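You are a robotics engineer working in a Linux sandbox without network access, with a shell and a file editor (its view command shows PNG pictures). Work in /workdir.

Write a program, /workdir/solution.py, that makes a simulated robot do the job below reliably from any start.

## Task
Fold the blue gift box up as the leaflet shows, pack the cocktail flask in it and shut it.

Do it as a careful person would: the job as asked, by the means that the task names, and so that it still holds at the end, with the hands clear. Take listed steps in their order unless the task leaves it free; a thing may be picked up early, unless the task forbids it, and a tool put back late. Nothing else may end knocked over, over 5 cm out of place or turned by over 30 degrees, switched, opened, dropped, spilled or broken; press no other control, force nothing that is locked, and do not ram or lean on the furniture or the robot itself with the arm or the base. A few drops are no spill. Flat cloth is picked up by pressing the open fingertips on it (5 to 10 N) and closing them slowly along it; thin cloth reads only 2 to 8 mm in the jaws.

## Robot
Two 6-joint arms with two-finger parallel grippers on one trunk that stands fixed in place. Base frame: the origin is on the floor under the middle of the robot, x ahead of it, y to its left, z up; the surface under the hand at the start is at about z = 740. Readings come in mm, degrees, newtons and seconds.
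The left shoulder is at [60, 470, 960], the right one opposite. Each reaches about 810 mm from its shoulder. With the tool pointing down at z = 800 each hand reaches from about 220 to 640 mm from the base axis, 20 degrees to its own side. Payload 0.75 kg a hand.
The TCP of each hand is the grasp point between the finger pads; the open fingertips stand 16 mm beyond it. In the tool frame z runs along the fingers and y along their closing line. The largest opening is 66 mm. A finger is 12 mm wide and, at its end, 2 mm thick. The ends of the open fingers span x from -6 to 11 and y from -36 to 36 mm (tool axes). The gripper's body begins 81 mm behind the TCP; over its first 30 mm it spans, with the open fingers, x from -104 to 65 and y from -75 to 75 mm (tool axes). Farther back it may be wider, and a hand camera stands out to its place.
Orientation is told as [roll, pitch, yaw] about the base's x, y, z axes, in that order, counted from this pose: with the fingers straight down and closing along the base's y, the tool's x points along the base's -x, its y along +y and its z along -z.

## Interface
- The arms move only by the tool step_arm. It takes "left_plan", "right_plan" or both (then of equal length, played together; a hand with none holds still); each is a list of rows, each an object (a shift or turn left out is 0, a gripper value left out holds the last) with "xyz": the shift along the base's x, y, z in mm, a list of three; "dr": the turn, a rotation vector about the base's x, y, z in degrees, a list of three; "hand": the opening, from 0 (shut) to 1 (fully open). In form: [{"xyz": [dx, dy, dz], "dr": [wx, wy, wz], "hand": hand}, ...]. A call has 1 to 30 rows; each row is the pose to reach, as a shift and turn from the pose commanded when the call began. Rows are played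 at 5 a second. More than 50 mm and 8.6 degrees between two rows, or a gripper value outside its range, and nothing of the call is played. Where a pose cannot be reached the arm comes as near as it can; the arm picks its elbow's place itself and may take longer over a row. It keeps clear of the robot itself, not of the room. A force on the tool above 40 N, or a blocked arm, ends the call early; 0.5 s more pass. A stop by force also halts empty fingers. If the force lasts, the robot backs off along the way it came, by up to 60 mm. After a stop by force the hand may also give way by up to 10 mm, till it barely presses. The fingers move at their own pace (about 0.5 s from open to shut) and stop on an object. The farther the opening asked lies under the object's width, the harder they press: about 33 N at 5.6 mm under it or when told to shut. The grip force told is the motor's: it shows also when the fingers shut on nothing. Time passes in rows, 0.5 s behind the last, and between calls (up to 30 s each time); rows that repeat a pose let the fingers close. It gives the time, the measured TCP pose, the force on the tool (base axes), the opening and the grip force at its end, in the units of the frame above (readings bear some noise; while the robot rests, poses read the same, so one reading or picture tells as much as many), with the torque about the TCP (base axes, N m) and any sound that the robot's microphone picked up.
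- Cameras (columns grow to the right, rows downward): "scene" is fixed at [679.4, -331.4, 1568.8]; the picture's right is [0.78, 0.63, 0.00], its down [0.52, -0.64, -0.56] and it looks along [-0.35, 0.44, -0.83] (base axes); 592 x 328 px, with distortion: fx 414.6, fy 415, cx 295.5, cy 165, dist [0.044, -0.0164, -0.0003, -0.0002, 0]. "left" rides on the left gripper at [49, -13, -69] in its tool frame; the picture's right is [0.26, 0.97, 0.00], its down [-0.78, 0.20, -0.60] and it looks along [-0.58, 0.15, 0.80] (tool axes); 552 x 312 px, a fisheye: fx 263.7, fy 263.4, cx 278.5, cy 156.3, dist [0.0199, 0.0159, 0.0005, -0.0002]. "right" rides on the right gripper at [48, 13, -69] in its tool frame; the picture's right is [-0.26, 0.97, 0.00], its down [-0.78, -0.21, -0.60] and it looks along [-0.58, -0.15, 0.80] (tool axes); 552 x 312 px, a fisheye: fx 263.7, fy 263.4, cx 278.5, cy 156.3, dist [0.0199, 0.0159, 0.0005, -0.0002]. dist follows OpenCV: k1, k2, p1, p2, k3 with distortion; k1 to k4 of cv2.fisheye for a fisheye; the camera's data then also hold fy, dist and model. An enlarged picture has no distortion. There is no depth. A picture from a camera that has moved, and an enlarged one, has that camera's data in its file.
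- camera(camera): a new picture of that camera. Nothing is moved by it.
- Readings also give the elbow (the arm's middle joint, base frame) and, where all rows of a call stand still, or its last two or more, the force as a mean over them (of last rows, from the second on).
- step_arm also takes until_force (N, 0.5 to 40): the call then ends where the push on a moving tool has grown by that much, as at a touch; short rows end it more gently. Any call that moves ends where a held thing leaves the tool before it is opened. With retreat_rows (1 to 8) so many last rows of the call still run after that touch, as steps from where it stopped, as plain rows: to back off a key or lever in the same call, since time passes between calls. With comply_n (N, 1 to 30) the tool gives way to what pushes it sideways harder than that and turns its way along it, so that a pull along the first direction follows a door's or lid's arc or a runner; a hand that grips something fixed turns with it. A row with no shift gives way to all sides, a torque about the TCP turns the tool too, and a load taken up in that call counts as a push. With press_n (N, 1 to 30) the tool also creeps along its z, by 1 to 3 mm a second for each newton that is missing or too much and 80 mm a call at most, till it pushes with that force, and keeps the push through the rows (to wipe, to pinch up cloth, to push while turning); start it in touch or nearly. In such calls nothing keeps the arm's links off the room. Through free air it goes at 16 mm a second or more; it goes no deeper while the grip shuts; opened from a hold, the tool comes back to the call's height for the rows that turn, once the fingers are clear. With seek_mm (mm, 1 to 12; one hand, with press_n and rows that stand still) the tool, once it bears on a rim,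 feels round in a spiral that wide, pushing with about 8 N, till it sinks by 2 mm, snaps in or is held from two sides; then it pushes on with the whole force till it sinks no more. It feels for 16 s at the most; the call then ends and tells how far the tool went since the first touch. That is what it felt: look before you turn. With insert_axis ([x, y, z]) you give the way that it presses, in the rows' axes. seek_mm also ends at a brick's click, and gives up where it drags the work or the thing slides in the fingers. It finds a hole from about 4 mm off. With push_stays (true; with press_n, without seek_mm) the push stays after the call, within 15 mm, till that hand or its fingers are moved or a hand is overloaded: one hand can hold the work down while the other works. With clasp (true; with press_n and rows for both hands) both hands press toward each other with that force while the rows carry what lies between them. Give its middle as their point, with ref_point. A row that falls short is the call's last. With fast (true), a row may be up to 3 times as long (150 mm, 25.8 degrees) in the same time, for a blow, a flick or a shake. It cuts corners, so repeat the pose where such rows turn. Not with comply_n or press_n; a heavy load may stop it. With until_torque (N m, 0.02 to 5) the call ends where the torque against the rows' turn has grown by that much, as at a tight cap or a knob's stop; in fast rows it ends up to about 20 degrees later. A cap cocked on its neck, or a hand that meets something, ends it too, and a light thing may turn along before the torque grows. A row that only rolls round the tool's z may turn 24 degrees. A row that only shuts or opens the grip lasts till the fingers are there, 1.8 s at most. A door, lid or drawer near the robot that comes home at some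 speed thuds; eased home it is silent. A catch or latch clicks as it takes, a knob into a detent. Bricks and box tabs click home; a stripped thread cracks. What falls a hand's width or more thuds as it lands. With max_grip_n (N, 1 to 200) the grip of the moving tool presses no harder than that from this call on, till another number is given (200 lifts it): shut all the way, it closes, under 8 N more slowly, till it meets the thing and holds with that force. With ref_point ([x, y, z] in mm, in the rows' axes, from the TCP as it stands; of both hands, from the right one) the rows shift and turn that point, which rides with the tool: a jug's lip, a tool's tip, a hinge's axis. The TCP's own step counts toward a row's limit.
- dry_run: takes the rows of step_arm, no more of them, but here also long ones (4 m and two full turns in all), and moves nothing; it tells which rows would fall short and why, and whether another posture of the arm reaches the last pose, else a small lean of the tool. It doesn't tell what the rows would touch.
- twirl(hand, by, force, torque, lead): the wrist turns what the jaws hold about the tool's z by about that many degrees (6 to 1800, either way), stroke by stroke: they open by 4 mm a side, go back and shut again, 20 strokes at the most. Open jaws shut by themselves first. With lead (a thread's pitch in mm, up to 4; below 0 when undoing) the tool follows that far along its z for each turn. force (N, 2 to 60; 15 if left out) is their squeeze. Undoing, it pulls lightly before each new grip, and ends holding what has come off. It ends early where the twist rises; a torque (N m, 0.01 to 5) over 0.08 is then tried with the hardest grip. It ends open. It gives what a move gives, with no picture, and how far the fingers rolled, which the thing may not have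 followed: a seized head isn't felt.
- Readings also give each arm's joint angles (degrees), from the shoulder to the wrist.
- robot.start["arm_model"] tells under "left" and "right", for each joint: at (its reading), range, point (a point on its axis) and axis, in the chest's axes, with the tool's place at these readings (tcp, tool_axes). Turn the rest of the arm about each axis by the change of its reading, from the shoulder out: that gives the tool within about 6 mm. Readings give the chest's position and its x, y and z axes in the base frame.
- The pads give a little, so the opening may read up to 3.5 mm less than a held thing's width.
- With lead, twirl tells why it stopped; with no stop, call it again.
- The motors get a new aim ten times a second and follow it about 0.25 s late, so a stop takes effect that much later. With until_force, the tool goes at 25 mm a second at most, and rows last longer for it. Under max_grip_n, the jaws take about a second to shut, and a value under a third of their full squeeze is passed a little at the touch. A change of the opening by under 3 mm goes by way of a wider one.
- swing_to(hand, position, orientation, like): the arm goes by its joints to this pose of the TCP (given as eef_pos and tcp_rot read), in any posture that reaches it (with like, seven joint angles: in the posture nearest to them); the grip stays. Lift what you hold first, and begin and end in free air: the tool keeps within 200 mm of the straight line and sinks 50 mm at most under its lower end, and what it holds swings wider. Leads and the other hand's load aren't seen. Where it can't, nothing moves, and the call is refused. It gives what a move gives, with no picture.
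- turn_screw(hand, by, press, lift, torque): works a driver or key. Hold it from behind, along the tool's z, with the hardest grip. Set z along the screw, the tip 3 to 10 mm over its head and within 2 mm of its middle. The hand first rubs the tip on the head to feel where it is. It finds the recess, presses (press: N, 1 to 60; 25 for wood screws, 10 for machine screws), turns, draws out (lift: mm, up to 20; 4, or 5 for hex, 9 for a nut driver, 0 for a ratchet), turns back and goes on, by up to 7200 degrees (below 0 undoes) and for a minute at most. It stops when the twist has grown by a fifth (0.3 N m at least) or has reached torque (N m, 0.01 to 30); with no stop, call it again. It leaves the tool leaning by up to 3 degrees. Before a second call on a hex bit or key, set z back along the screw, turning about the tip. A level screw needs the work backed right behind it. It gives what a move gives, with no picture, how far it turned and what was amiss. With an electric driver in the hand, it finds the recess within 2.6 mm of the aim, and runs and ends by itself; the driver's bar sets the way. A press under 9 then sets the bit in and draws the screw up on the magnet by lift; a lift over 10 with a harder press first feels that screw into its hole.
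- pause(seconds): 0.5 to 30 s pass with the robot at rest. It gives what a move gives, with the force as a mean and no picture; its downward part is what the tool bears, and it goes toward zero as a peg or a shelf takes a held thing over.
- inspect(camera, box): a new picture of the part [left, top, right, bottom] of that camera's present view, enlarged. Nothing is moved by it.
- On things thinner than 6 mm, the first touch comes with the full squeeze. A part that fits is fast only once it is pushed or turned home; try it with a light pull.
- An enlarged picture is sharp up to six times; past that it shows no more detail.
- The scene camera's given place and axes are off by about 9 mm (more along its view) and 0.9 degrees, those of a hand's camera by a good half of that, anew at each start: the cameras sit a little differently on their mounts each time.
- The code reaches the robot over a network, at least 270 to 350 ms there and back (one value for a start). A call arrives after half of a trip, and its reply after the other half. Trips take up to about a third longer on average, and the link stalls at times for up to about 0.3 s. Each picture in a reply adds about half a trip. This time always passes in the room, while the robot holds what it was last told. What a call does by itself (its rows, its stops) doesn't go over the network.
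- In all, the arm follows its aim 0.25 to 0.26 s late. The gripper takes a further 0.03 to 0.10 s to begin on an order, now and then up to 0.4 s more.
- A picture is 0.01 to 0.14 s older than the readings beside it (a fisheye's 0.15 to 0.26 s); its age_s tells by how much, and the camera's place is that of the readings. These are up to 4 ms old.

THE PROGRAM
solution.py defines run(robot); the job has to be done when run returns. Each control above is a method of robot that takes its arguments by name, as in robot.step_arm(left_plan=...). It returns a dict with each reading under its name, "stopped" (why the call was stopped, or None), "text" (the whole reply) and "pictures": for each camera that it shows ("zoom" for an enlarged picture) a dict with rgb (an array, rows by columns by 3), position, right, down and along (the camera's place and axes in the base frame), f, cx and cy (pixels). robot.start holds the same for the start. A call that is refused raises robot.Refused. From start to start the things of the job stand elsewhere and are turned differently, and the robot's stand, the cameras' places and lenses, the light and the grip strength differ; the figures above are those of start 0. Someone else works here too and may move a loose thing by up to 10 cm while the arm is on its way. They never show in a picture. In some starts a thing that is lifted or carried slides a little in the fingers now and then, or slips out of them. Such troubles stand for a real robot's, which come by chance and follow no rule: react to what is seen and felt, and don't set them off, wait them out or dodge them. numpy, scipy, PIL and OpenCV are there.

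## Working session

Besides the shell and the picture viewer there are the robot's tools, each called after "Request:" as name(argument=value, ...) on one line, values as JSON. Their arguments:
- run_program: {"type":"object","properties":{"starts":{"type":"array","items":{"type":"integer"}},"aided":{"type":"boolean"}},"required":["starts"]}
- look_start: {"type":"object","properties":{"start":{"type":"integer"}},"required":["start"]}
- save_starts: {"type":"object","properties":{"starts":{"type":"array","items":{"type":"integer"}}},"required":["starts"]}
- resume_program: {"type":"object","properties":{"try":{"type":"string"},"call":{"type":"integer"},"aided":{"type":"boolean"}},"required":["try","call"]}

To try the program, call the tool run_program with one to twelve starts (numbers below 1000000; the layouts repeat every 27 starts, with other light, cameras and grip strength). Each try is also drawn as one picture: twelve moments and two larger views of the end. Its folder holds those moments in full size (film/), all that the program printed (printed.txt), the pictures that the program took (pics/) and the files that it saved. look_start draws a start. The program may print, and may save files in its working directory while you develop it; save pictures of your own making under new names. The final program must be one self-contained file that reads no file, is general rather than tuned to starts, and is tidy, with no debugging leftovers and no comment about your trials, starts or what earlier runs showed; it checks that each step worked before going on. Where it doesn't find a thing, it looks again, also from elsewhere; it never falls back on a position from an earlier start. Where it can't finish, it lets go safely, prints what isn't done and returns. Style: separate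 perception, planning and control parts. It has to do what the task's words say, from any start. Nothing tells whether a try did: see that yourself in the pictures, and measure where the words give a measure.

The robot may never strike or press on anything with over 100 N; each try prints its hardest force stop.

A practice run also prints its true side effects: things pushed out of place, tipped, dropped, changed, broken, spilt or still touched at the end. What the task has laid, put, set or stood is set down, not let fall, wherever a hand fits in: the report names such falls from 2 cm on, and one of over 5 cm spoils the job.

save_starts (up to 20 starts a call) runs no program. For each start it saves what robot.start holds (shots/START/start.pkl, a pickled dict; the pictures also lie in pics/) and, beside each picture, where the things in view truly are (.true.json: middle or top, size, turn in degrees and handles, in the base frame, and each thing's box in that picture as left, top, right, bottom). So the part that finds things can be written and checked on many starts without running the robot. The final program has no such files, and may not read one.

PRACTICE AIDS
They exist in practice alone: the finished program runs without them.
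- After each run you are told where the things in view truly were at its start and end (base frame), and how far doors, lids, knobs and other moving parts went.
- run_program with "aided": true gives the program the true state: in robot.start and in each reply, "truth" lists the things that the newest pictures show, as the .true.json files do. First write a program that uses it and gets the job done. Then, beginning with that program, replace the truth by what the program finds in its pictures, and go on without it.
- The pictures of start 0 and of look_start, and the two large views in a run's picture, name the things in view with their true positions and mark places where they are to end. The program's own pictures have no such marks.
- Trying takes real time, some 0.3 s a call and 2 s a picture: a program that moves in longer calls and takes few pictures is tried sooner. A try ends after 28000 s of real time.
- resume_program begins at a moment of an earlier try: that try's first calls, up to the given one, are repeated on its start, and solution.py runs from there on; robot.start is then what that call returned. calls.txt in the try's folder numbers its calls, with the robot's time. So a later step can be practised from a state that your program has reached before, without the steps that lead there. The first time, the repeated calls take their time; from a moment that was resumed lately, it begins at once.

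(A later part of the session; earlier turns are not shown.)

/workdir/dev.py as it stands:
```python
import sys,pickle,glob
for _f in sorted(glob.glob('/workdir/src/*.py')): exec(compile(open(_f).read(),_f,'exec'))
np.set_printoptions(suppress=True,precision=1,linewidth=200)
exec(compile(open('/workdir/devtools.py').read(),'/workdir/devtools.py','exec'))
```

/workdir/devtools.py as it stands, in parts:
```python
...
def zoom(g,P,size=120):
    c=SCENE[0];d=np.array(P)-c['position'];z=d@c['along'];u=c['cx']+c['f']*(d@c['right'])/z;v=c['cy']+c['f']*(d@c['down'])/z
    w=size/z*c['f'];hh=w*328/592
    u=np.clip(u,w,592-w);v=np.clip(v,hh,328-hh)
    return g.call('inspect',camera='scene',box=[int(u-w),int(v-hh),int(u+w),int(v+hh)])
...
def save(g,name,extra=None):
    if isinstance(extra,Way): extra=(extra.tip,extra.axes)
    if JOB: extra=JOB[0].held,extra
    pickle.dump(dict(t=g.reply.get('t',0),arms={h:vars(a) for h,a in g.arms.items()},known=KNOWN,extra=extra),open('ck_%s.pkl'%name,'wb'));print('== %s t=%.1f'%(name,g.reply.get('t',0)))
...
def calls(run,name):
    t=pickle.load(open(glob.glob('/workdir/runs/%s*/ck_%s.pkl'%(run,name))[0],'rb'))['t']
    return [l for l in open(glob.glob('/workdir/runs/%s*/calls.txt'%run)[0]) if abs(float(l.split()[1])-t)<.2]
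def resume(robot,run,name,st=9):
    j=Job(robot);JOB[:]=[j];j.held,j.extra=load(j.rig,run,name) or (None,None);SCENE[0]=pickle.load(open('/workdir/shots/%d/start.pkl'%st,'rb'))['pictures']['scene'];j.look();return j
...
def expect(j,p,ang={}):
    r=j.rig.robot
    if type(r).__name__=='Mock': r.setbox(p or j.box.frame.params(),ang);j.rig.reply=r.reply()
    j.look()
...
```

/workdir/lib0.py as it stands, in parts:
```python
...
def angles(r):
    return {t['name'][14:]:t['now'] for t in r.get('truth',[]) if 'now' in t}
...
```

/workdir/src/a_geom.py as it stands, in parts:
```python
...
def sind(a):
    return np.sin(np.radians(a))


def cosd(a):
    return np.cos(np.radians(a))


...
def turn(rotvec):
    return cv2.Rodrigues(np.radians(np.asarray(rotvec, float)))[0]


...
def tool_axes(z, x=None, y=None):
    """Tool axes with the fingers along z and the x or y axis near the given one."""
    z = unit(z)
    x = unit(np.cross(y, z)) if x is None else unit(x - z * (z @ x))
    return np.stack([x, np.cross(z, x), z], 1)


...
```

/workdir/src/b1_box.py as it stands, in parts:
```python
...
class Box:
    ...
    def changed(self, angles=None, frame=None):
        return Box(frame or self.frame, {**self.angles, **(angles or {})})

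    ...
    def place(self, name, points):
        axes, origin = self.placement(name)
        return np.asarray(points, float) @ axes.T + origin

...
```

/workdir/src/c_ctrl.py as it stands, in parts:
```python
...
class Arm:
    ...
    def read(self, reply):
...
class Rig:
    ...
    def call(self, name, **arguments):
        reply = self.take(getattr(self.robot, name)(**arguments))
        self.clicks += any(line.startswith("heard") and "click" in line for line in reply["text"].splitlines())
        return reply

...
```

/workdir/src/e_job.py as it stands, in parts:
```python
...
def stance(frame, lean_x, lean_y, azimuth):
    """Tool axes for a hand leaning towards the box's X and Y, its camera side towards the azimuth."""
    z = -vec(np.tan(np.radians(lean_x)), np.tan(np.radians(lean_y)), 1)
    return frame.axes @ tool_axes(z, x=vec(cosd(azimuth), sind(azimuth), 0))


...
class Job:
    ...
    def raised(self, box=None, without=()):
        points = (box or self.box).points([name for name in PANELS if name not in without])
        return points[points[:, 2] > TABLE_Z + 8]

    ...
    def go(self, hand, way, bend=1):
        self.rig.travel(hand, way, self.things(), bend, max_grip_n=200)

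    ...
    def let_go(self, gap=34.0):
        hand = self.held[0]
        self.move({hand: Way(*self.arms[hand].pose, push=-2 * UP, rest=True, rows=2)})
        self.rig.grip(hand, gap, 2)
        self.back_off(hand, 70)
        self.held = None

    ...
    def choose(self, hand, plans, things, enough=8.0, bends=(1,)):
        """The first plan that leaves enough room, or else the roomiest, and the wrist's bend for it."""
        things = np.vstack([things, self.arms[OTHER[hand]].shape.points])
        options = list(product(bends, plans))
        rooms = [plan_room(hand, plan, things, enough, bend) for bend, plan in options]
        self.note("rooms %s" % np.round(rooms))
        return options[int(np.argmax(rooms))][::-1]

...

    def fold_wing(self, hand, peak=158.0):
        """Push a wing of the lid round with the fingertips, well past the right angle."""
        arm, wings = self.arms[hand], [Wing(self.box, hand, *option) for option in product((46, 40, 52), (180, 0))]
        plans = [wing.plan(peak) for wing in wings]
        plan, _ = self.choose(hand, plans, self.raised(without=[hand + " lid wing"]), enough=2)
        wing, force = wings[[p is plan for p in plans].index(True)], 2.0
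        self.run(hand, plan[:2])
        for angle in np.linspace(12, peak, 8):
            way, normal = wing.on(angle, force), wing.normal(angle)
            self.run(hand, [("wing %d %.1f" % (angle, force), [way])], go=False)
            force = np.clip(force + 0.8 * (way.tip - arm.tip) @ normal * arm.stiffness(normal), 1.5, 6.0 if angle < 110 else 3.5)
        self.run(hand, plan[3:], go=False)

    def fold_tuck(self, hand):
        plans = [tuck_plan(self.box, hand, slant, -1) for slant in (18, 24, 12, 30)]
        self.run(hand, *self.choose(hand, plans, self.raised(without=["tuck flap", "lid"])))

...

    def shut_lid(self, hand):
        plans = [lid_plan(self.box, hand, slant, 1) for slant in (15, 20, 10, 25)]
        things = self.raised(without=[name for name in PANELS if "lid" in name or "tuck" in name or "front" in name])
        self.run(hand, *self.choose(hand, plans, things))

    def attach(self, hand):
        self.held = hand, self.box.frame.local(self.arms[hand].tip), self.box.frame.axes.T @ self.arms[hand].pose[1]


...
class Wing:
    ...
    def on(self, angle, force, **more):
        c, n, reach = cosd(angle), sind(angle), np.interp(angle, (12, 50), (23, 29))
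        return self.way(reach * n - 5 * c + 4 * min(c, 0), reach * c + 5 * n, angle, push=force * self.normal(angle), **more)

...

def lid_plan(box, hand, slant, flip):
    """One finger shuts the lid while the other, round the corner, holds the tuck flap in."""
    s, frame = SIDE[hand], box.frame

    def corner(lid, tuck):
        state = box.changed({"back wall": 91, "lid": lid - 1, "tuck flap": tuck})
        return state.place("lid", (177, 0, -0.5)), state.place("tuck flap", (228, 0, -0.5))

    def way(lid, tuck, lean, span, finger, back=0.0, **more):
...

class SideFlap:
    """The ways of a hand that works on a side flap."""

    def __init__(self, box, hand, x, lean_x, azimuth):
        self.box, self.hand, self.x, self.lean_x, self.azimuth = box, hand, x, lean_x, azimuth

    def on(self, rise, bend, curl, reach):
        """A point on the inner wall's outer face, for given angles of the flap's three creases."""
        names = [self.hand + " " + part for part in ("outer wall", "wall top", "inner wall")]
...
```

Request:
resume_program(try="064_start9", call=213, aided=true)

```text
start 9: the program ran to its end; ended at 657 s after 70 calls; force stops 0; side effects: w box flap is still touched; picture: runs/067_start9/film.png
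truly, at the start (base frame, mm): blue gift box middle [314.0, 98.0, 741.0], turned -86.0 degrees; cocktail flask middle [482.0, -138.0, 752.0], turned -127.0 degrees; blue gift box inside top [318.0, 98.0, 743.0], turned -86.0 degrees; blue gift box right inner wall middle [324.0, -73.0, 741.0], turned to 0.0 degrees (shut 90.0, open 0.0); blue gift box right wall top middle [322.0, -45.0, 741.0], turned to -0.0 degrees (shut 90.0, open 0.0); blue gift box right outer wall middle [321.0, -16.0, 741.0], turned to -0.0 degrees (shut 90.0, open 0.0); blue gift box left outer wall middle [307.0, 212.0, 741.0], turned to -0.0 degrees (shut 90.0, open 0.0); blue gift box right back ear middle [396.0, -5.0, 741.0], turned to 0.0 degrees (shut 90.0, open 0.0); blue gift box back wall middle [391.0, 102.0, 741.0], turned to -0.0 degrees (shut 90.0, open 0.0); blue gift box left back ear middle [382.0, 209.0, 741.0], turned to 0.0 degrees (shut 90.0, open 0.0); blue gift box left wall top middle [305.0, 240.0, 741.0], turned to -0.0 degrees (shut 90.0, open 0.0); blue gift box front wall middle [237.0, 93.0, 741.0], turned to 0.0 degrees (shut 90.0, open 0.0); blue gift box left front ear middle [231.0, 200.0, 741.0], turned to -0.0 degrees (shut 90.0, open 0.0); blue gift box right front ear middle [245.0, -14.0, 741.0], turned to -0.0 degrees (shut 90.0, open 0.0); blue gift box left inner wall middle [303.0, 268.0, 741.0], turned to 0.0 degrees (shut 90.0, open 0.0); blue gift box lid middle [466.0, 107.0, 741.0], turned to -0.0 degrees (shut 90.0, open 0.0)
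truly, at the end (base frame, mm): blue gift box middle [339.0, 53.0, 744.0], turned -85.0 degrees; cocktail flask middle [363.0, 53.0, 756.0], turned -85.0 degrees; blue gift box inside top [343.0, 53.0, 745.0], turned -85.0 degrees; blue gift box tuck flap middle [370.0, 56.0, 905.0], turned to 53.4 degrees (shut 90.0, open 0.0); blue gift box lid middle [390.0, 57.0, 842.0], turned to 3.5 degrees (shut 90.0, open 0.0); blue gift box left lid wing middle [365.0, 137.0, 843.0], turned to 77.2 degrees (shut 90.0, open 0.0); blue gift box right lid wing middle [379.0, -22.0, 843.0], turned to 86.7 degrees (shut 90.0, open 0.0); blue gift box left wall top middle [334.0, 138.0, 795.0], turned to 90.9 degrees (shut 90.0, open 0.0); blue gift box back wall middle [391.0, 58.0, 767.0], turned to 91.4 degrees (shut 90.0, open 0.0); blue gift box left inner wall middle [333.0, 134.0, 770.0], turned to 88.3 degrees (shut 90.0, open 0.0); blue gift box left outer wall middle [333.0, 141.0, 770.0], turned to 89.4 degrees (shut 90.0, open 0.0); blue gift box right wall top middle [349.0, -32.0, 795.0], turned to 85.5 degrees (shut 90.0, open 0.0); blue gift box front wall middle [287.0, 48.0, 772.0], turned to 83.8 degrees (shut 90.0, open 0.0); blue gift box left front ear middle [301.0, 135.0, 772.0], turned to 89.4 degrees (shut 90.0, open 0.0); blue gift box right inner wall middle [348.0, -28.0, 771.0], turned to 93.7 degrees (shut 90.0, open 0.0); blue gift box right back ear middle [376.0, -29.0, 766.0], turned to 89.4 degrees (shut 90.0, open 0.0)
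truly, parts that move: blue gift box right inner wall turns from 90 (shut) to 0 (open) degrees: 0 at the start, 0 to 96.5 on the way, 93.7 at the end; blue gift box right wall top turns from 90 (shut) to 0 (open) degrees: -0 at the start, -0 to 86.5 on the way, 85.5 at the end; blue gift box right outer wall turns from 90 (shut) to 0 (open) degrees: -0 at the start, -0 to 89.6 on the way, 89.4 at the end; blue gift box left outer wall turns from 90 (shut) to 0 (open) degrees: -0 at the start, -0 to 90 on the way, 89.4 at the end; blue gift box right back ear turns from 90 (shut) to 0 (open) degrees: 0 at the start, 0 to 89.4 on the way, 89.4 at the end; blue gift box back wall turns from 90 (shut) to 0 (open) degrees: -0 at the start, -0 to 91.5 on the way, 91.4 at the end; blue gift box left back ear turns from 90 (shut) to 0 (open) degrees: 0 at the start, 0 to 89.5 on the way, 89.4 at the end; blue gift box left wall top turns from 90 (shut) to 0 (open) degrees: -0 at the start, -0 to 91 on the way, 90.9 at the end
ingl t=576.5
rooms [5. 3. 4. 2.]  row=89 box 411 53 741 h5 t0 
near [ 57.5  11.2 168.4] e[-1.1 -0.8  2.6] 0.3 F[ 0. -0.  4.] g44.2 
gripped [ 57.3  11.2 166.6] e[-1.4 -0.7  0.8] 0.2 F[-8.  8.  0.] g2.0 
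half [ 42.1  11.9 159.5] e[-0.7  0.1 -0. ] 0.7 F[-1. -1. 14.] g2.0 low=89 l=5 tf=55 box 411 53 744 h5 t3 
folded [ 47.4  11.3 147.8] e[ 0.7 -0.7 -0.8] 0.5 F[-1.  1. 14.] g2.0 low=90 tf=106 l=0 box 412 53 743 h5 t2 
back [ 47.4  11.2 160.4] e[1.7 0.2 0. ] 0.8 F[-1. -2. -7.] g2.0 low=89 tf=56 box 411 54 742 h5 t0 
free [ 47.6  11.  161.6] e[ 2.  -0.   1.3] 0.3 F[ 1. -3. -3.] g25.8 tf=55 box 411 54 741 h5 t0 
off [  2.5  29.8 198.3] e[2.1 0.4 3. ] 0.6 F[ 4. -7. -4.] g25.8 
== tuck t=608.4
rooms [  8.   8. -99.   5.]  
near [ 67.    0.6 176. ] e[-1.2 -1.5  0.7] 0.2 F[-0.  0.  3.] g51.8 
leaning [ 12.8   3.5 139.7] e[ 2.7  3.5 -2.6] 0.9 F[ 12. -11.   1.] g51.8 bw=92 low=90 l=23 tf=71 
leaning [ -6.2   2.8 122.7] e[8.8 2.8 5.4] 1.3 F[-4.  6.  5.] g52.9 liw=96 llw=77 low=89 lwt=83 l=26 tf=84 box 410 54 741 h5 t0 
squeeze [ -0.2   2.8 121.2] e[0. 0. 0.] 0.0 F[ 2. -1.  2.] g43.7 llw=78 lwt=84 tf=96 box 403 54 741 h5 t0 stopped in row 3 (left hand): the held thing left the tool; the commanded pose is now the measured one
follow [ -4.8   2.1 114.5] e[5.2 2.5 4.9] 0.9 F[ 3. -2.  3.] g40.3 liw=95 llw=80 l=30 tf=105 box 402 54 741 h5 t0 
squeeze [ -4.    2.2 113.8] e[4.  2.2 4.1] 0.9 F[0. 2. 2.] g36.4 liw=94 llw=81 lwt=85 l=31 tf=109 box 400 53 741 h6 t0 
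follow [ -4.4   2.2 109.4] e[5.2 2.2 7. ] 0.8 F[ 5. -6.  6.] g36.4 liw=93 lwt=86 l=32 tf=117 
squeeze [ -2.2   1.9 109.3] e[0. 0. 0.] 0.0 F[0. 1. 1.] g32.5 liw=92 lwt=87 tf=123 box 397 53 741 h6 t0 stopped in row 2 (left hand): the held thing left the tool; the commanded pose is now the measured one
follow [12.8  1.5 98.5] e[5.2 2.4 2.5] 0.5 F[ 5. -7.  2.] g29.7 llw=78 l=26 tf=144 box 381 52 741 h6 t0 
entering [21.1  2.4 82.2] e[7.1 3.3 0.9] 0.5 F[ 3. -3.  7.] g30.0 tf=135 box 368 51 741 h6 t0 
entered [26.7  3.5 72. ] e[8.5 4.5 2.1] 1.5 F[ 3. -1.  8.] g33.6 liw=89 lwt=90 l=29 tf=100 box 361 51 742 h6 t0 
loose [16.   3.9 67.8] e[ 4.4  4.2 -1.4] 0.7 F[ 1.  2. -1.] g56.8 fw=84 liw=88 llw=77 lwt=91 l=20 tf=76 box 353 50 741 h4 t0 
shut [25.5  1.3 73.5] e[13.9  1.6 11.7] 1.9 F[-1.  6. 25.] g56.0 tf=87 box 347 49 744 h5 t2 
held [25.7  1.5 73.4] e[12.9  1.6 11.5] 1.7 F[ 3. -0. 22.] g56.0 box 347 49 743 h5 t1 
off [ 32.   13.9 130.1] e[-1.1  0.6 -3. ] 0.4 F[ 1. -2. -5.] g55.7 bw=91 l=3 tf=53 box 339 53 744 h5 t3 
end  l=4
```

```bash
cd /workdir; head -32 runs/067_start9/printed.txt | cut -c1-200; python -c "
exec(open('dev.py').read())
for n in ('wingl','tuck'): print(calls('067',n))"; ls runs/067_start9/film
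```

```text
rooms [  8.   0.   3. -20.   8.   8.]  bw=83 fw=83 lbe=89 lfe=89 liw=99 low=89 lwt=80 rbe=89 rfe=90 riw=96 row=89 rwt=84 box 409 52 741 h6 t0 
near [-11.4  85.   28.3] e[ 0.6  0.1 -0.7] 0.4 F[-3.  5.  4.] g30.5 fw=82 l=-2 
gripped [-10.3  84.   28.6] e[ 2.3 -1.1 -0.4] 0.3 F[-1.  1.  2.] g8.4 liw=100 low=90 box 409 52 742 h6 t0 
carried [-10.2  84.2  28.4] e[-0.3  2.2 -0.1] 0.8 F[ 1.  3. 21.] g8.4 rfe=89 rwt=83 box 410 57 741 h5 t0 
rooms [  2. -99.   1. -99.   2. -99.]  
near [  83.5 -100.1   97.2] e[-1.3  1.2 -0.7] 0.6 F[-11.  -6.   2.] g0.0 fw=83 
wing 12 2.0 [  52.4 -103.6   98. ] e[ 2.9 -2.7  0.1] 0.4 F[14.  6. -4.] g0.0 bw=89 lwt=81 rlw=12 box 410 57 742 h5 t0 
wing 32 2.8 [  44.2 -102.7   99.3] e[ 3.8 -1.2  1.4] 0.6 F[13.  4. -4.] g0.0 bw=90 lbe=90 liw=99 rlw=26 box 409 56 742 h4 t0 
wing 53 3.5 [ 30.7 -95.7  99.6] e[0.4 2.3 1.7] 0.8 F[12.  4. -5.] g0.0 rfe=90 rlw=55 
wing 74 3.2 [ 23.  -85.6 100.5] e[-0.7  4.3  2.6] 1.0 F[ 9.  4. -4.] g0.0 lfe=90 lwt=82 rlw=78 box 409 56 742 h4 t1 
wing 95 2.1 [ 22.2 -77.7 100.8] e[1.6 1.8 2.8] 0.6 F[10.  5.  0.] g0.0 l=2 rlw=93 box 409 56 742 h4 t0 
wing 116 1.5 [ 25.5 -68.9 101.5] e[3.3 0.3 3.6] 0.9 F[ 1. -0.  3.] g0.0 liw=98 rlw=112 l=0 box 409 57 742 h5 t0 
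wing 137 1.5 [ 30.9 -60.8 100.4] e[ 3.5 -0.9  2.4] 0.6 F[-6. -7.  5.] g0.0 lfe=89 rlw=134 box 410 57 742 h5 t0 
wing 158 1.5 [ 37.4 -52.3  99.4] e[1.9 0.6 1.4] 0.9 F[-6. -7.  6.] g0.0 lbe=89 l=-4 rlw=154 row=90 
held [ 36.8 -52.5 100.3] e[3.4 1.1 2.4] 0.8 F[ 0. -0. -2.] g0.0 lwt=83 rlw=150 row=89 box 411 57 742 h6 t0 
off [   5.5 -128.7  130.9] e[0.9 2.7 2.3] 0.7 F[ 8.  6. -5.] g0.0 bw=89 rlw=87 l=0 
== wingr t=537.6
rooms [ 8.  2.  3. -0. -0. -5.]  lwt=82 box 411 57 741 h6 t0 
near [-10.2 -86.6  29.5] e[ 1.8 -1.7  0.5] 0.7 F[-6. -8.  3.] g30.0 liw=97 
gripped [ -9.6 -84.9  28.7] e[ 2.8 -1.1 -0.3] 0.8 F[-7. -8.  4.] g8.4 rfe=89 row=90 rwt=84 box 411 56 741 h6 t0 
carried [-10.  -85.   28.5] e[ 0.8 -0.4 -0.1] 0.8 F[ 5.  4. 19.] g8.4 box 411 54 742 h6 t0 
== swap t=556.1
rooms [  2.   2. -99. -99.   2.   2.]  
near [ 74.8 100.8  98.2] e[ 0.7 -0.6  0.3] 0.4 F[-6.  4.  3.] g0.0 
wing 12 2.0 [ 53.2 104.1  98.6] e[3.3 3.4 0.7] 0.2 F[11. -3. -5.] g0.0 llw=14 box 410 54 742 h6 t0 
wing 32 3.1 [ 41.1 101.6  98.8] e[ 0.2 -0.1  0.9] 0.5 F[ 9. -2. -5.] g0.0 llw=36 rwt=85 
wing 53 3.1 [ 29.1  96.7 100.1] e[-1.6 -1.5  2.1] 0.5 F[ 8. -3. -5.] g0.0 llw=56 riw=95 
wing 74 2.5 [23.6 89.7 99.9] e[-0.4 -0.4  2. ] 0.4 F[ 7. -4.  0.] g0.0 llw=71 rwt=86 box 410 54 742 h6 t1 
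wing 95 2.4 [21.4 79.5 99.6] e[ 0.  -0.2  1.7] 0.6 F[ 7. -3.  0.] g0.0 llw=86 
wing 116 2.2 [23.2 69.7 98.9] e[0.1 0.5 1. ] 0.1 F[-1.  2.  4.] g0.0 llw=102 box 410 54 742 h6 t0 
wing 137 2.6 [29.9 61.2 98.9] e[1.3 1.1 1. ] 0.4 F[-5.  6.  4.] g0.0 llw=120 l=-2 box 410 53 742 h6 t0 
wing 158 2.4 [38.  53.8 99.4] e[1.5 0.7 1.5] 0.3 F[-6.  7.  4.] g0.0 llw=138 l=-5 box 410 53 742 h5 t0 
['253 576.5 s step_arm\n']
['265 608.4 s step_arm\n']
00_502s.png
01_530s.png
02_530s.png
03_558s.png
04_558s.png
05_589s.png
06_589s.png
07_622s.png
08_622s.png
09_656s.png
10_656s.png
11_657s.png
```

View /workdir/runs/067_start9/film.png

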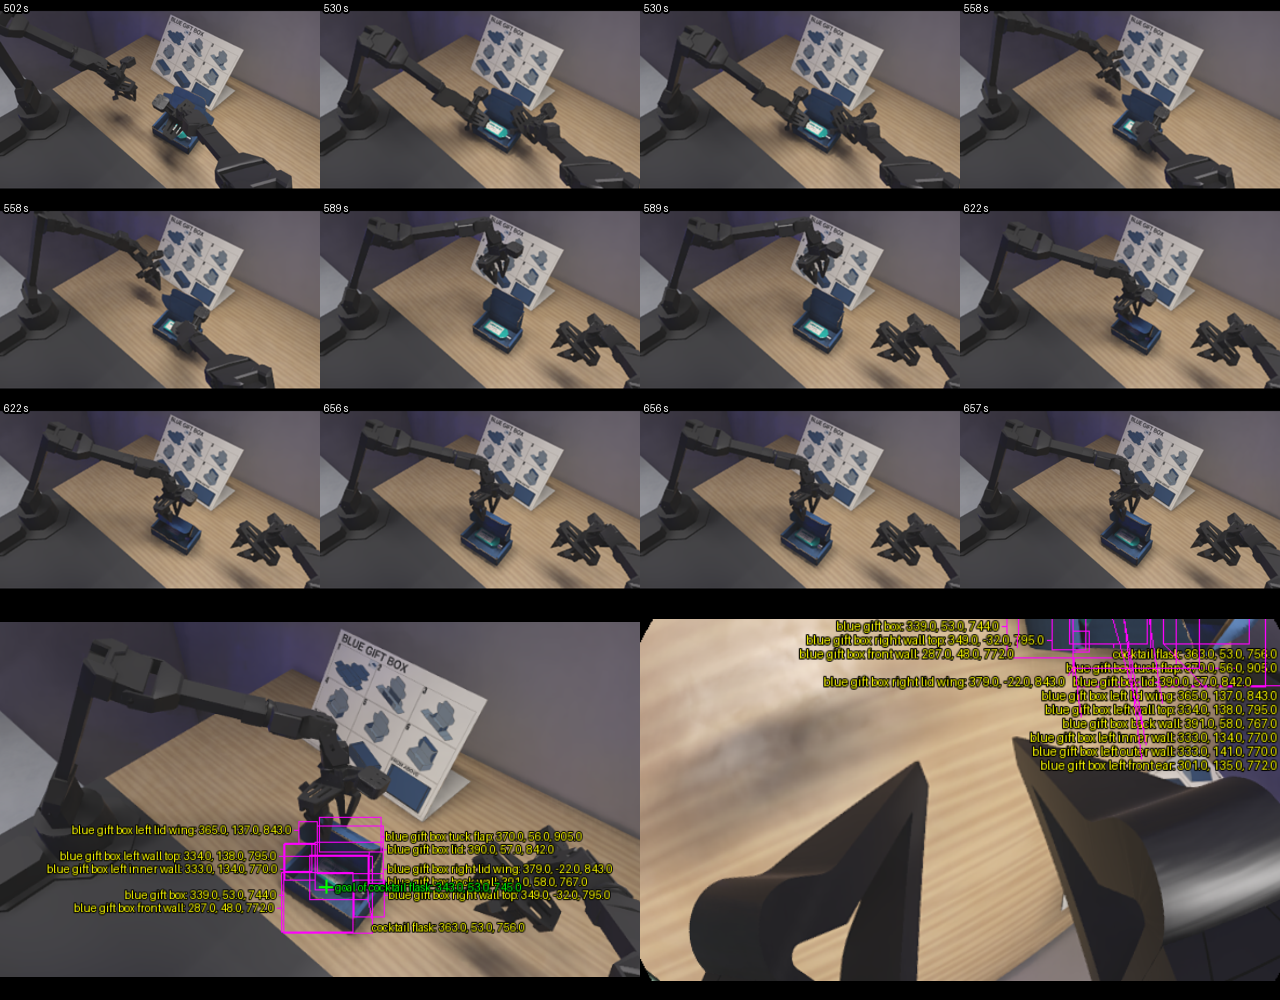

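```bash
cd /workdir
python - <<'E'
s=open('src/e_job.py').read()
s=s.replace('def fold_wing(self, hand, peak=158.0)','def fold_wing(self, hand, peak=170.0)')
s=s.replace('reach * n - 5 * c + 4 * min(c, 0)','reach * n - 5 * c + 6 * min(c, 0)')
s=s.replace('1.5, 6.0 if angle < 110 else 3.5)','2.0, 6.0 if angle < 110 else 3.5)')
open('src/e_job.py','w').write(s)
E
cat > solution.py <<'E'
exec(open('/workdir/dev.py').read())
def locked(h): return {h+' outer wall':90,h+' wall top':85,h+' inner wall':95,h+' front ear':90,h+' back ear':90,'back wall':87,'front wall':87}
def run(robot):
    j=resume(robot,'067','swap');g=j.rig;P=(410,55,5)
    expect(j,P,{**locked(L),**locked(R)})
    j.fold_wing(L);expect(j,None,{'left lid wing':88});save(g,'wingl')
    j.let_go(30);j.go(R,Way(j.box.frame(-20,-240,130),stance(j.box.frame,0,-30,180)));j.look()
    j.fold_tuck(L);expect(j,None,{'tuck flap':56});save(g,'tuck')
    j.shut_lid(L);g.call('pause',seconds=10);j.note('end');zoom(g,j.box.frame(0,0,40),150)
E
python mock.py 9 | grep -E "rooms|MOCK|Err"; python -c "
exec(open('dev.py').read())
print(calls('067','swap'))"
```

```text
rooms [  2.   2. -99. -99.   2.   2.]  bw=87 fw=87 lbe=90 lfe=90 liw=95 low=90 lwt=85 rbe=90 rfe=90 riw=95 rlw=87 row=90 rwt=85 box 410 55 741 h5 t0 
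rooms [2. 3. 0. 2.]  llw=88 
rooms [  8.   8. -99.   6.]  tf=56 
MOCK done: 46 calls 97 s
['241 556.1 s step_arm\n']
```

Request:
resume_program(try="067_start9", call=241, aided=true)

```text
start 9: the program ran to its end; ended at 661 s after 43 calls; force stops 0; side effects: none; picture: runs/068_start9/film.png
truly, at the start (base frame, mm): blue gift box middle [314.0, 98.0, 741.0], turned -86.0 degrees; cocktail flask middle [482.0, -138.0, 752.0], turned -127.0 degrees; blue gift box inside top [318.0, 98.0, 743.0], turned -86.0 degrees; blue gift box right inner wall middle [324.0, -73.0, 741.0], turned to 0.0 degrees (shut 90.0, open 0.0); blue gift box right wall top middle [322.0, -45.0, 741.0], turned to -0.0 degrees (shut 90.0, open 0.0); blue gift box right outer wall middle [321.0, -16.0, 741.0], turned to -0.0 degrees (shut 90.0, open 0.0); blue gift box left outer wall middle [307.0, 212.0, 741.0], turned to -0.0 degrees (shut 90.0, open 0.0); blue gift box right back ear middle [396.0, -5.0, 741.0], turned to 0.0 degrees (shut 90.0, open 0.0); blue gift box back wall middle [391.0, 102.0, 741.0], turned to -0.0 degrees (shut 90.0, open 0.0); blue gift box left back ear middle [382.0, 209.0, 741.0], turned to 0.0 degrees (shut 90.0, open 0.0); blue gift box left wall top middle [305.0, 240.0, 741.0], turned to -0.0 degrees (shut 90.0, open 0.0); blue gift box front wall middle [237.0, 93.0, 741.0], turned to 0.0 degrees (shut 90.0, open 0.0); blue gift box left front ear middle [231.0, 200.0, 741.0], turned to -0.0 degrees (shut 90.0, open 0.0); blue gift box right front ear middle [245.0, -14.0, 741.0], turned to -0.0 degrees (shut 90.0, open 0.0); blue gift box left inner wall middle [303.0, 268.0, 741.0], turned to 0.0 degrees (shut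 90.0, open 0.0); blue gift box lid middle [466.0, 107.0, 741.0], turned to -0.0 degrees (shut 90.0, open 0.0)
truly, at the end (base frame, mm): blue gift box middle [427.0, 53.0, 741.0], turned -85.0 degrees; cocktail flask middle [431.0, 52.0, 754.0], turned -85.0 degrees; blue gift box inside top [431.0, 53.0, 743.0], turned -85.0 degrees; blue gift box tuck flap middle [375.0, 48.0, 858.0], turned to 9.4 degrees (shut 90.0, open 0.0); blue gift box lid middle [436.0, 54.0, 821.0], turned to 54.3 degrees (shut 90.0, open 0.0); blue gift box left lid wing middle [418.0, 130.0, 806.0], turned to 88.9 degrees (shut 90.0, open 0.0); blue gift box left wall top middle [420.0, 138.0, 793.0], turned to 81.9 degrees (shut 90.0, open 0.0); blue gift box front wall middle [373.0, 48.0, 767.0], turned to 82.9 degrees (shut 90.0, open 0.0); blue gift box left front ear middle [387.0, 135.0, 768.0], turned to 89.4 degrees (shut 90.0, open 0.0); blue gift box left inner wall middle [420.0, 134.0, 769.0], turned to 97.2 degrees (shut 90.0, open 0.0); blue gift box right lid wing middle [431.0, -25.0, 806.0], turned to 87.5 degrees (shut 90.0, open 0.0); blue gift box left outer wall middle [419.0, 141.0, 767.0], turned to 89.5 degrees (shut 90.0, open 0.0); blue gift box right wall top middle [434.0, -32.0, 793.0], turned to 85.3 degrees (shut 90.0, open 0.0); blue gift box back wall middle [478.0, 57.0, 767.0], turned to 91.5 degrees (shut 90.0, open 0.0); blue gift box right front ear middle [402.0, -35.0, 768.0], turned to 89.6 degrees (shut 90.0, open 0.0); blue gift box right inner wall middle [434.0, -28.0, 768.0], turned to 93.9 degrees (shut 90.0, open 0.0)
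truly, parts that move: blue gift box right inner wall turns from 90 (shut) to 0 (open) degrees: 0 at the start, 0 to 96.5 on the way, 93.9 at the end; blue gift box right wall top turns from 90 (shut) to 0 (open) degrees: -0 at the start, -0 to 86.3 on the way, 85.3 at the end; blue gift box right outer wall turns from 90 (shut) to 0 (open) degrees: -0 at the start, -0 to 89.6 on the way, 89.4 at the end; blue gift box left outer wall turns from 90 (shut) to 0 (open) degrees: -0 at the start, -0 to 90 on the way, 89.5 at the end; blue gift box right back ear turns from 90 (shut) to 0 (open) degrees: 0 at the start, 0 to 89.4 on the way, 89.4 at the end; blue gift box back wall turns from 90 (shut) to 0 (open) degrees: -0 at the start, -0 to 91.5 on the way, 91.5 at the end; blue gift box left back ear turns from 90 (shut) to 0 (open) degrees: 0 at the start, 0 to 89.5 on the way, 89.4 at the end; blue gift box left wall top turns from 90 (shut) to 0 (open) degrees: -0 at the start, -0 to 82.9 on the way, 81.9 at the end
[  7.2 131.3 129. ] e[ 0.4 -0.7  0.4] 0.3 F[ 7. -5. -5.] g0.0 bw=88 llw=89 riw=94 l=0 
== wingl t=577.1
rooms [5. 3. 4. 2.]  row=89 rwt=85 box 411 53 741 h5 t0 
near [ 57.5  11.6 166.6] e[-1.2 -0.4  0.8] 0.3 F[-4.  5.  2.] g44.2 
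gripped [ 56.9  11.2 165.8] e[-1.9 -0.9 -0. ] 0.3 F[-3.  3.  2.] g2.0 
half [ 41.2  11.9 159. ] e[-2.   0.  -0.6] 0.8 F[ 0. -2. 14.] g2.0 l=5 tf=54 box 411 53 744 h5 t2 
folded [ 46.7  11.4 148. ] e[-0.1 -0.6 -0.6] 0.4 F[-2.  3. 15.] g2.0 tf=105 l=0 box 412 53 743 h5 t2 
back [ 46.3  11.4 160.6] e[1.5 1.1 0.2] 0.8 F[ 1. -2. -7.] g2.0 tf=55 box 413 55 742 h5 t0 
free [ 45.7  10.5 163.3] e[ 1.5 -0.1  3. ] 0.6 F[-0. -2. -5.] g25.8 tf=54 box 413 55 741 h4 t0 
off [  0.3  29.3 198.6] e[1.4 0.5 3.3] 0.7 F[ 3. -8. -3.] g25.8 
== tuck t=609.2
rooms [  8.   8. -99.   5.]  
near [ 67.1  -0.6 176.9] e[-0.5 -2.7  1.4] 0.3 F[ 0. -0.  3.] g51.8 
leaning [ 11.7   2.2 139.1] e[ 1.4  2.3 -3.2] 1.1 F[ 11. -11.   1.] g51.8 bw=92 l=24 tf=71 
leaning [-13.2   0.7 118.5] e[3.5 0.3 1.3] 0.5 F[-1.  1.  2.] g51.8 l=35 tf=73 box 413 54 741 h5 t0 
squeeze [-12.7   0.4 116.7] e[0. 0. 0.] 0.0 F[ 2. -3.  2.] g43.1 l=37 tf=78 box 411 55 741 h5 t0 stopped in row 3 (left hand): the held thing left the tool; the commanded pose is now the measured one
follow [-20.3   0.9 106.6] e[-1.6  0.7 -3. ] 0.6 F[  7. -11.   1.] g41.7 l=44 rfe=90 tf=84 box 412 54 741 h5 t0 
squeeze [-21.9   0.6 106.3] e[-3.5  0.5 -3.3] 0.4 F[ 3. -6.  0.] g36.4 l=46 tf=83 
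follow [-27.9   0.8  98.6] e[-4.9  0.1 -3.8] 0.6 F[  4. -10.   0.] g35.8 l=53 rlw=88 box 415 54 741 h4 t0 
squeeze [-31.7   1.3  98.9] e[-5.3  0.6 -3.5] 0.6 F[-1. -1. -1.] g31.9 l=54 tf=77 box 418 54 741 h4 t0 
follow [-36.6   1.2  92.8] e[-3.8  0.8 -3.2] 0.9 F[ 4. -8. -1.] g31.6 l=59 tf=76 box 423 55 741 h4 t0 
entering [-43.7   1.6  76.7] e[-3.1  1.2 -4.6] 0.8 F[-1. -1.  5.] g31.6 l=68 tf=74 box 424 55 741 h4 t0 
entered [-47.1   1.5  65. ] e[-3.2  1.2 -4.9] 0.5 F[-0. -1.  4.] g31.4 l=75 tf=72 
loose [-56.3   3.9  68.5] e[ 2.1  2.5 -0.8] 0.9 F[1. 1. 2.] g57.1 l=72 tf=40 box 425 54 741 h4 t0 
again [-64.6   4.6  60.4] e[0. 0. 0.] 0.0 F[ 5. -7.  1.] g56.3 l=88 rlw=89 box 427 53 741 h5 t0 stopped in row 9 (left hand): the held thing left the tool; the commanded pose is now the measured one
shut [-64.3   5.1  60.9] e[ 0.6  1.7 -0.9] 1.4 F[-4.  4. 13.] g56.0 tf=-6 
held [-64.5   5.2  60.7] e[ 0.4  1.8 -1.1] 1.6 F[ 4. -5. 10.] g56.3 tf=-7 
off [-51.4  23.1 132.4] e[-1.1  1.7 -0.7] 0.2 F[ 1. -2. -6.] g56.3 l=54 rlw=88 tf=9 
end
```

```bash
cd /workdir
python - <<'E'
s=open('src/e_job.py').read()
a=s.index('def lid_plan(');b=s.index('class SideFlap:')
s=s[:a]+'''class Corner:
    """The ways of a hand whose fingers straddle the crease between the lid and its tuck flap."""

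    def __init__(self, box, hand, slant):
        self.box, self.side, self.slant = box, SIDE[hand], slant

    def state(self, lid, tuck):
        return self.box.changed({"back wall": 91, "lid": lid - 1, "tuck flap": tuck})

    def way(self, point, lean, span, finger, back=0.0, **more):
        """The rear (1) or the front (-1) fingertip is at the point."""
        frame = self.box.frame
        axes = frame.axes @ turn((0, lean, 0)) @ tool_axes(-vec(0, self.side * sind(self.slant), cosd(self.slant)), y=vec(1, 0, 0))
        edge_of_tip = 5.5 * sind(self.slant) * frame.dir(sind(lean), 0, cosd(lean))
        return Way(point - finger * axes[:, 1] * span / 2 + edge_of_tip - back * axes[:, 2], axes, **more)

    def on_tuck(self, state, reach, lean, span, **more):
        return self.way(state.place("tuck flap", (202 + reach, 0, -0.5)), lean, span, -1, **more)

    def on_lid(self, state, reach, lean, span, **more):
        return self.way(state.place("lid", (202 - reach, 0, -0.5)), lean, span, 1, **more)

    def creasing(self):
        def pushed(tuck, force, span=40, **more):
            push = force * self.box.frame.dir(0.25 * cosd(tuck), 0, -1)
            return self.on_tuck(self.state(0, tuck), 26, 6, span, push=push, **more)

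        rest = self.box.angles["tuck flap"]
        return [("start", [self.on_tuck(self.box, 26, 6, 40, back=50, gap=40)]),
                ("near", [self.on_tuck(self.box, 26, 6, 40, back=6)]),
                ("down", [pushed(a, f) for a, f in ((rest + 6, 2), (75, 4), (90, 5))]),
                ("down", [pushed(a, f) for a, f in ((105, 5), (120, 5))]),
                ("down", [pushed(135, 4, rows=2)]), ("squeeze", 26),
                ("low", [self.on_lid(self.state(0, 0), 27, 6, 20, push=-2 * UP, rows=3)]), ("squeeze", 7),
                ("held", [self.on_lid(self.state(0, 0), 27, 6, 8, rest=True, rows=50)]), ("free", 44),
                ("off", [pushed(a, 0, 44) for a in (135, 120, 105, 90)] + [pushed(90, 0, 44, back=25)])]

    def shutting(self):
        def fork(lid, lean):
            towards_hinge = self.box.frame.dir(sind(lid), 0, -cosd(lid))
            reach = 22 * cosd(lid + lean) / sind(104)
            return self.on_tuck(self.state(lid, 104), reach, lean, 24, push=(1 + 3 * cosd(lid)) * towards_hinge)

        def pressed(lid, lean, force, **more):
            return self.on_lid(self.state(lid, 90), 20, lean, 24, push=-force * UP, **more)

        return [("start", [self.on_tuck(self.box, 21, 12, 24, back=30, gap=24)]),
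                ("near", [self.on_tuck(self.box, 21, 12, 24, back=6)]),
                ("leaning", [fork(a, lean) for a, lean in ((0, 12), (10, 10), (20, 6), (30, 0))]),
                ("leaning", [fork(a, lean) for a, lean in ((40, -6), (50, -12), (58, -16))]),
                ("entering", [fork(63, -18), fork(68, -18)]),
                ("entered", [pressed(74, -12, 2), pressed(80, 0, 3)]),
                ("shut", [pressed(86, 8, 4), pressed(90, 10, 6, rows=3)]),
                ("held", [pressed(90, 10, 6, rest=True, rows=20)]),
                ("off", [pressed(87, 10, 0, rows=3), pressed(87, 10, 0, back=70)])]


'''+s[b:]
a=s.index('    def shut_lid(');b=s.index('    def attach(')
s=s[:a]+'''    def at_corner(self, hand, maker):
        plans = [maker(Corner(self.box, hand, slant)) for slant in (15, 20, 10, 25)]
        things = self.raised(without=[name for name in PANELS if "lid" in name or "tuck" in name or "front" in name])
        self.run(hand, *self.choose(hand, plans, things))

'''+s[b:]
open('src/e_job.py','w').write(s)
E
cat > solution.py <<'E'
exec(open('/workdir/dev.py').read())
def locked(h): return {h+' outer wall':90,h+' wall top':85,h+' inner wall':95,h+' front ear':90,h+' back ear':90,'back wall':87,'front wall':87}
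def run(robot):
    j=resume(robot,'068','tuck');g=j.rig;P=(410,55,5)
    expect(j,P,{**locked(L),**locked(R),'tuck flap':55})
    j.at_corner(L,Corner.creasing);expect(j,None,{'tuck flap':100});save(g,'creased');zoom(g,j.box.frame(0,0,80),150)
    j.at_corner(L,Corner.shutting);g.call('pause',seconds=10);j.note('end');zoom(g,j.box.frame(0,0,40),150)
E
python mock.py 9 | cut -c1-100; python -c "
exec(open('dev.py').read())
print(calls('068','tuck'))"
```

```text
rooms [8. 8. 4. 8.]  bw=87 fw=87 lbe=90 lfe=90 liw=95 llw=89 low=90 lwt=85 rbe=90 rfe=90 riw=95 rlw=
near [ 60.8   1.6 174.4] e[ 0.   0.  -0.1] 0.0 F[0. 0. 0.] g40.0 
down [ 43.2   2.3 145.5] e[-1.4  2.3 -7.8] 1.0 F[0. 0. 0.] g40.0 
down [ 44.    1.8 130.9] e[-3.2  1.8 -9.2] 1.3 F[0. 0. 0.] g40.0 
down [ 47.5   1.1 126.9] e[-3.3  1.1 -7.5] 1.1 F[0. 0. 0.] g40.0 
squeeze [ 47.5   1.1 126.9] e[-3.3  1.1 -7.5] 1.1 F[0. 0. 0.] g26.0 
low [ 42.3   1.4 123.8] e[-0.5  1.4 -3.7] 0.5 F[0. 0. 0.] g26.0 
squeeze [ 42.3   1.4 123.8] e[-0.5  1.4 -3.7] 0.5 F[0. 0. 0.] g7.0 
held [ 48.   -0.6 132.3] e[-0.8 -0.6  5.4] 0.5 F[0. 0. 0.] g7.0 
free [ 48.   -0.6 132.3] e[-0.8 -0.6  5.4] 0.5 F[0. 0. 0.] g44.0 
off [ 49.1   6.5 177.1] e[-0.1  0.  -0. ] 0.0 F[0. 0. 0.] g44.0 
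== creased t=30.2
rooms [8. 8. 7. 8.]  tf=100 
near [ 51.5   1.5 155.8] e[ 0. -0. -0.] 0.0 F[0. 0. 0.] g24.0 
leaning [  2.3   5.2 123.2] e[ 4.9  5.2 -4.7] 0.8 F[0. 0. 0.] g24.0 
leaning [-24.    3.9  93.3] e[ 5.6  3.9 -1.3] 0.6 F[0. 0. 0.] g24.0 
entering [-29.5   3.   80.4] e[ 5.1  3.  -0.3] 0.5 F[0. 0. 0.] g24.0 
entered [-40.6   2.4  65.2] e[-1.3  2.4 -4.6] 0.7 F[0. 0. 0.] g24.0 
shut [-42.1   4.9  49.1] e[-1.8  4.9 -9. ] 1.3 F[0. 0. 0.] g24.0 
held [-42.1   4.9  49.1] e[-1.8  4.9 -9. ] 1.3 F[0. 0. 0.] g24.0 
off [-28.5  18.2 128.7] e[-0.1  0.1 -0.1] 0.0 F[0. 0. 0.] g24.0 
end  
MOCK done: 27 calls 60 s
['265 609.2 s step_arm\n']
```

Request:
resume_program(try="068_start9", call=265, aided=true)

```text
start 9: the program ran to its end; ended at 673 s after 25 calls; force stops 0; side effects: none; picture: runs/069_start9/film.png
truly, at the start (base frame, mm): blue gift box middle [314.0, 98.0, 741.0], turned -86.0 degrees; cocktail flask middle [482.0, -138.0, 752.0], turned -127.0 degrees; blue gift box inside top [318.0, 98.0, 743.0], turned -86.0 degrees; blue gift box right inner wall middle [324.0, -73.0, 741.0], turned to 0.0 degrees (shut 90.0, open 0.0); blue gift box right wall top middle [322.0, -45.0, 741.0], turned to -0.0 degrees (shut 90.0, open 0.0); blue gift box right outer wall middle [321.0, -16.0, 741.0], turned to -0.0 degrees (shut 90.0, open 0.0); blue gift box left outer wall middle [307.0, 212.0, 741.0], turned to -0.0 degrees (shut 90.0, open 0.0); blue gift box right back ear middle [396.0, -5.0, 741.0], turned to 0.0 degrees (shut 90.0, open 0.0); blue gift box back wall middle [391.0, 102.0, 741.0], turned to -0.0 degrees (shut 90.0, open 0.0); blue gift box left back ear middle [382.0, 209.0, 741.0], turned to 0.0 degrees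 (shut 90.0, open 0.0); blue gift box left wall top middle [305.0, 240.0, 741.0], turned to -0.0 degrees (shut 90.0, open 0.0); blue gift box front wall middle [237.0, 93.0, 741.0], turned to 0.0 degrees (shut 90.0, open 0.0); blue gift box left front ear middle [231.0, 200.0, 741.0], turned to -0.0 degrees (shut 90.0, open 0.0); blue gift box right front ear middle [245.0, -14.0, 741.0], turned to -0.0 degrees (shut 90.0, open 0.0); blue gift box left inner wall middle [303.0, 268.0, 741.0], turned to 0.0 degrees (shut 90.0, open 0.0); blue gift box lid middle [466.0, 107.0, 741.0], turned to -0.0 degrees (shut 90.0, open 0.0)
truly, at the end (base frame, mm): blue gift box middle [441.0, 53.0, 741.0], turned -89.0 degrees; cocktail flask middle [447.0, 51.0, 754.0], turned -89.0 degrees; blue gift box inside top [445.0, 53.0, 743.0], turned -89.0 degrees; blue gift box tuck flap middle [412.0, 52.0, 845.0], turned to 103.2 degrees (shut 90.0, open 0.0); blue gift box lid middle [459.0, 53.0, 828.0], turned to 45.6 degrees (shut 90.0, open 0.0); blue gift box left lid wing middle [444.0, 130.0, 816.0], turned to 88.9 degrees (shut 90.0, open 0.0); blue gift box front wall middle [387.0, 52.0, 767.0], turned to 83.0 degrees (shut 90.0, open 0.0); blue gift box left wall top middle [439.0, 138.0, 793.0], turned to 82.0 degrees (shut 90.0, open 0.0); blue gift box left front ear middle [407.0, 137.0, 768.0], turned to 89.4 degrees (shut 90.0, open 0.0); blue gift box right lid wing middle [447.0, -25.0, 816.0], turned to 87.0 degrees (shut 90.0, open 0.0); blue gift box left inner wall middle [439.0, 134.0, 769.0], turned to 97.1 degrees (shut 90.0, open 0.0); blue gift box left outer wall middle [439.0, 141.0, 767.0], turned to 89.5 degrees (shut 90.0, open 0.0); blue gift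 box right wall top middle [443.0, -32.0, 793.0], turned to 85.3 degrees (shut 90.0, open 0.0); blue gift box right front ear middle [411.0, -33.0, 768.0], turned to 89.4 degrees (shut 90.0, open 0.0); blue gift box back wall middle [493.0, 54.0, 767.0], turned to 88.7 degrees (shut 90.0, open 0.0); blue gift box right inner wall middle [443.0, -29.0, 768.0], turned to 93.9 degrees (shut 90.0, open 0.0)
truly, parts that move: blue gift box right inner wall turns from 90 (shut) to 0 (open) degrees: 0 at the start, 0 to 96.4 on the way, 93.9 at the end; blue gift box right wall top turns from 90 (shut) to 0 (open) degrees: -0 at the start, -0 to 86.3 on the way, 85.3 at the end; blue gift box right outer wall turns from 90 (shut) to 0 (open) degrees: -0 at the start, -0 to 89.6 on the way, 89.4 at the end; blue gift box left outer wall turns from 90 (shut) to 0 (open) degrees: -0 at the start, -0 to 89.5 on the way, 89.5 at the end; blue gift box right back ear turns from 90 (shut) to 0 (open) degrees: 0 at the start, 0 to 89.4 on the way, 89.4 at the end; blue gift box back wall turns from 90 (shut) to 0 (open) degrees: -0 at the start, -0 to 88.8 on the way, 88.7 at the end; blue gift box left back ear turns from 90 (shut) to 0 (open) degrees: 0 at the start, 0 to 89.4 on the way, 89.4 at the end; blue gift box left wall top turns from 90 (shut) to 0 (open) degrees: -0 at the start, -0 to 82 on the way, 82 at the end
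rooms [  8.   8. -99.   8.]  bw=88 fw=83 lbe=89 lfe=89 liw=97 llw=89 low=90 lwt=82 rbe=89 rfe=89 riw=94 rlw=87 row=89 rwt=85 tf=54 box 413 55 741 h4 t0 
near [ 57.1  -1.3 178.2] e[-1.7 -2.8  3.6] 0.3 F[-0. -1.  3.] g39.8 
down [ 43.2   0.6 150.6] e[-1.6  0.6 -2.7] 0.5 F[ 3. -4.  0.] g40.0 l=4 tf=92 
down [ 44.    0.6 138. ] e[-3.3  0.5 -2. ] 0.6 F[-0. -0.  8.] g40.3 l=6 tf=117 
down [ 48.5   0.5 133. ] e[-2.4  0.3 -1.3] 0.7 F[-10.   9.   4.] g40.3 l=2 tf=127 
squeeze [ 47.8   0.2 132.2] e[0. 0. 0.] 0.0 F[-1. -0.  2.] g29.7 tf=130 l=0 box 413 55 743 h4 t2 stopped in row 2 (left hand): the held thing left the tool; the commanded pose is now the measured one
low [ 42.3   0.5 127. ] e[-0.6  0.1 -0.4] 0.3 F[ 10. -10.   4.] g26.0 l=3 tf=138 box 413 54 741 h4 t0 
squeeze [ 53.5   0.3 126.2] e[0. 0. 0.] 0.0 F[-1.  0. -1.] g5.9 tf=172 l=0 box 403 55 742 h4 t0 stopped in row 2 (left hand): the held thing left the tool; the commanded pose is now the measured one
held [ 53.7   0.2 129.2] e[-2.2 -0.2  2.4] 0.1 F[-9. 10. -3.] g5.9 box 407 54 743 h5 t2 
free [ 52.6  -0.1 129.1] e[-2.1 -0.4  2.3] 0.1 F[-0.  0.  2.] g44.2 tf=133 box 407 54 741 h5 t0 
off [ 54.6   7.5 173.3] e[-0.3  0.7 -3.8] 0.3 F[ 3. -4. -4.] g44.0 tf=104 
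== creased t=640.1
rooms [8. 8. 8. 8.]  
near [ 49.   -0.  156.1] e[-2.1 -1.6  1.6] 0.4 F[1. 0. 5.] g23.8 
leaning [  6.1   0.3 145.8] e[ 8.8  0.2 17.9] 2.0 F[ 1. -0. 15.] g23.5 l=23 
leaning [-46.3   1.   95.8] e[4.8 0.5 1.3] 0.4 F[ 5. -9. -1.] g24.1 l=64 rlw=88 tf=103 box 429 54 741 h3 t0 
entering [-52.3   1.1  80.2] e[ 3.9  0.7 -0.5] 0.6 F[-1.  0.  6.] g23.8 l=74 
entered [-62.4   1.   65.8] e[-1.1  0.8 -4. ] 0.8 F[-4.  7.  2.] g23.8 l=76 
shut [-74.8   0.7  49.3] e[-3.9  1.2 -8.7] 1.3 F[-7.  6.  3.] g23.8 l=80 box 438 53 741 h2 t0 
held [-75.5   1.2  49.4] e[-4.5  1.8 -8.6] 1.4 F[ 0. -2.  0.] g23.8 l=79 
off [-61.5  18.2 126.8] e[ 1.9 -0.1 -2. ] 0.4 F[ 1. -1. -5.] g23.8 bw=89 l=46 rlw=87 box 441 53 741 h1 t0 
end
```

```bash
cd /workdir
python - <<'E'
s=open('src/e_job.py').read()
a=s.index('    def shutting(');b=s.index('class SideFlap:')
s=s[:a]+'''    def shutting(self):
        def on(lid, force=0.0, **more):
            push = 2 * cosd(lid) * self.box.frame.dir(sind(lid), 0, -cosd(lid)) + self.box.frame.dir(-cosd(lid), 0, -sind(lid)) * force
            return self.on_lid(self.state(lid, 90), np.interp(lid, (0, 40), (15, 22)), 10, 40, push=push, **more)

        behind = self.box.angles["lid"] + 1.6 * (self.box.angles["back wall"] - 91) - 6
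        return [("start", [on(behind, back=45, gap=40)]), ("near", [on(behind, back=3)]),
                ("leaning", [on(a, 1.5) for a in (0, 10, 20, 30)]),
                ("leaning", [on(a, 2) for a in (40, 50, 58)]),
                ("entered", [on(a, 2) for a in (66, 74)]),
                ("shut", [on(82, 3), on(88, 4), on(90, 7, rows=3)]),
                ("held", [on(90, 7, rest=True, rows=20)]),
                ("off", [on(87, rows=3), on(87, back=70)])]


'''+s[b:]
open('src/e_job.py','w').write(s)
E
cat > solution.py <<'E'
exec(open('/workdir/dev.py').read())
def locked(h): return {h+' outer wall':90,h+' wall top':85,h+' inner wall':95,h+' front ear':90,h+' back ear':90,'back wall':87,'front wall':87}
def run(robot):
    j=resume(robot,'069','creased');g=j.rig;P=(410,55,5)
    expect(j,P,{**locked(L),**locked(R),'tuck flap':104})
    j.at_corner(L,Corner.shutting);g.call('pause',seconds=10);j.note('end');zoom(g,j.box.frame(0,0,40),150)
E
python mock.py 9 | cut -c1-100|grep -E "rooms|MOCK"; python -c "
exec(open('dev.py').read())
print(calls('069','creased'))"
```

```text
rooms [8. 8. 8. 8.]  bw=87 fw=87 lbe=90 lfe=90 liw=95 llw=89 low=90 lwt=85 rbe=90 rfe=90 riw=95 rlw=
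MOCK done: 13 calls 30 s
['277 640.1 s step_arm\n']
```

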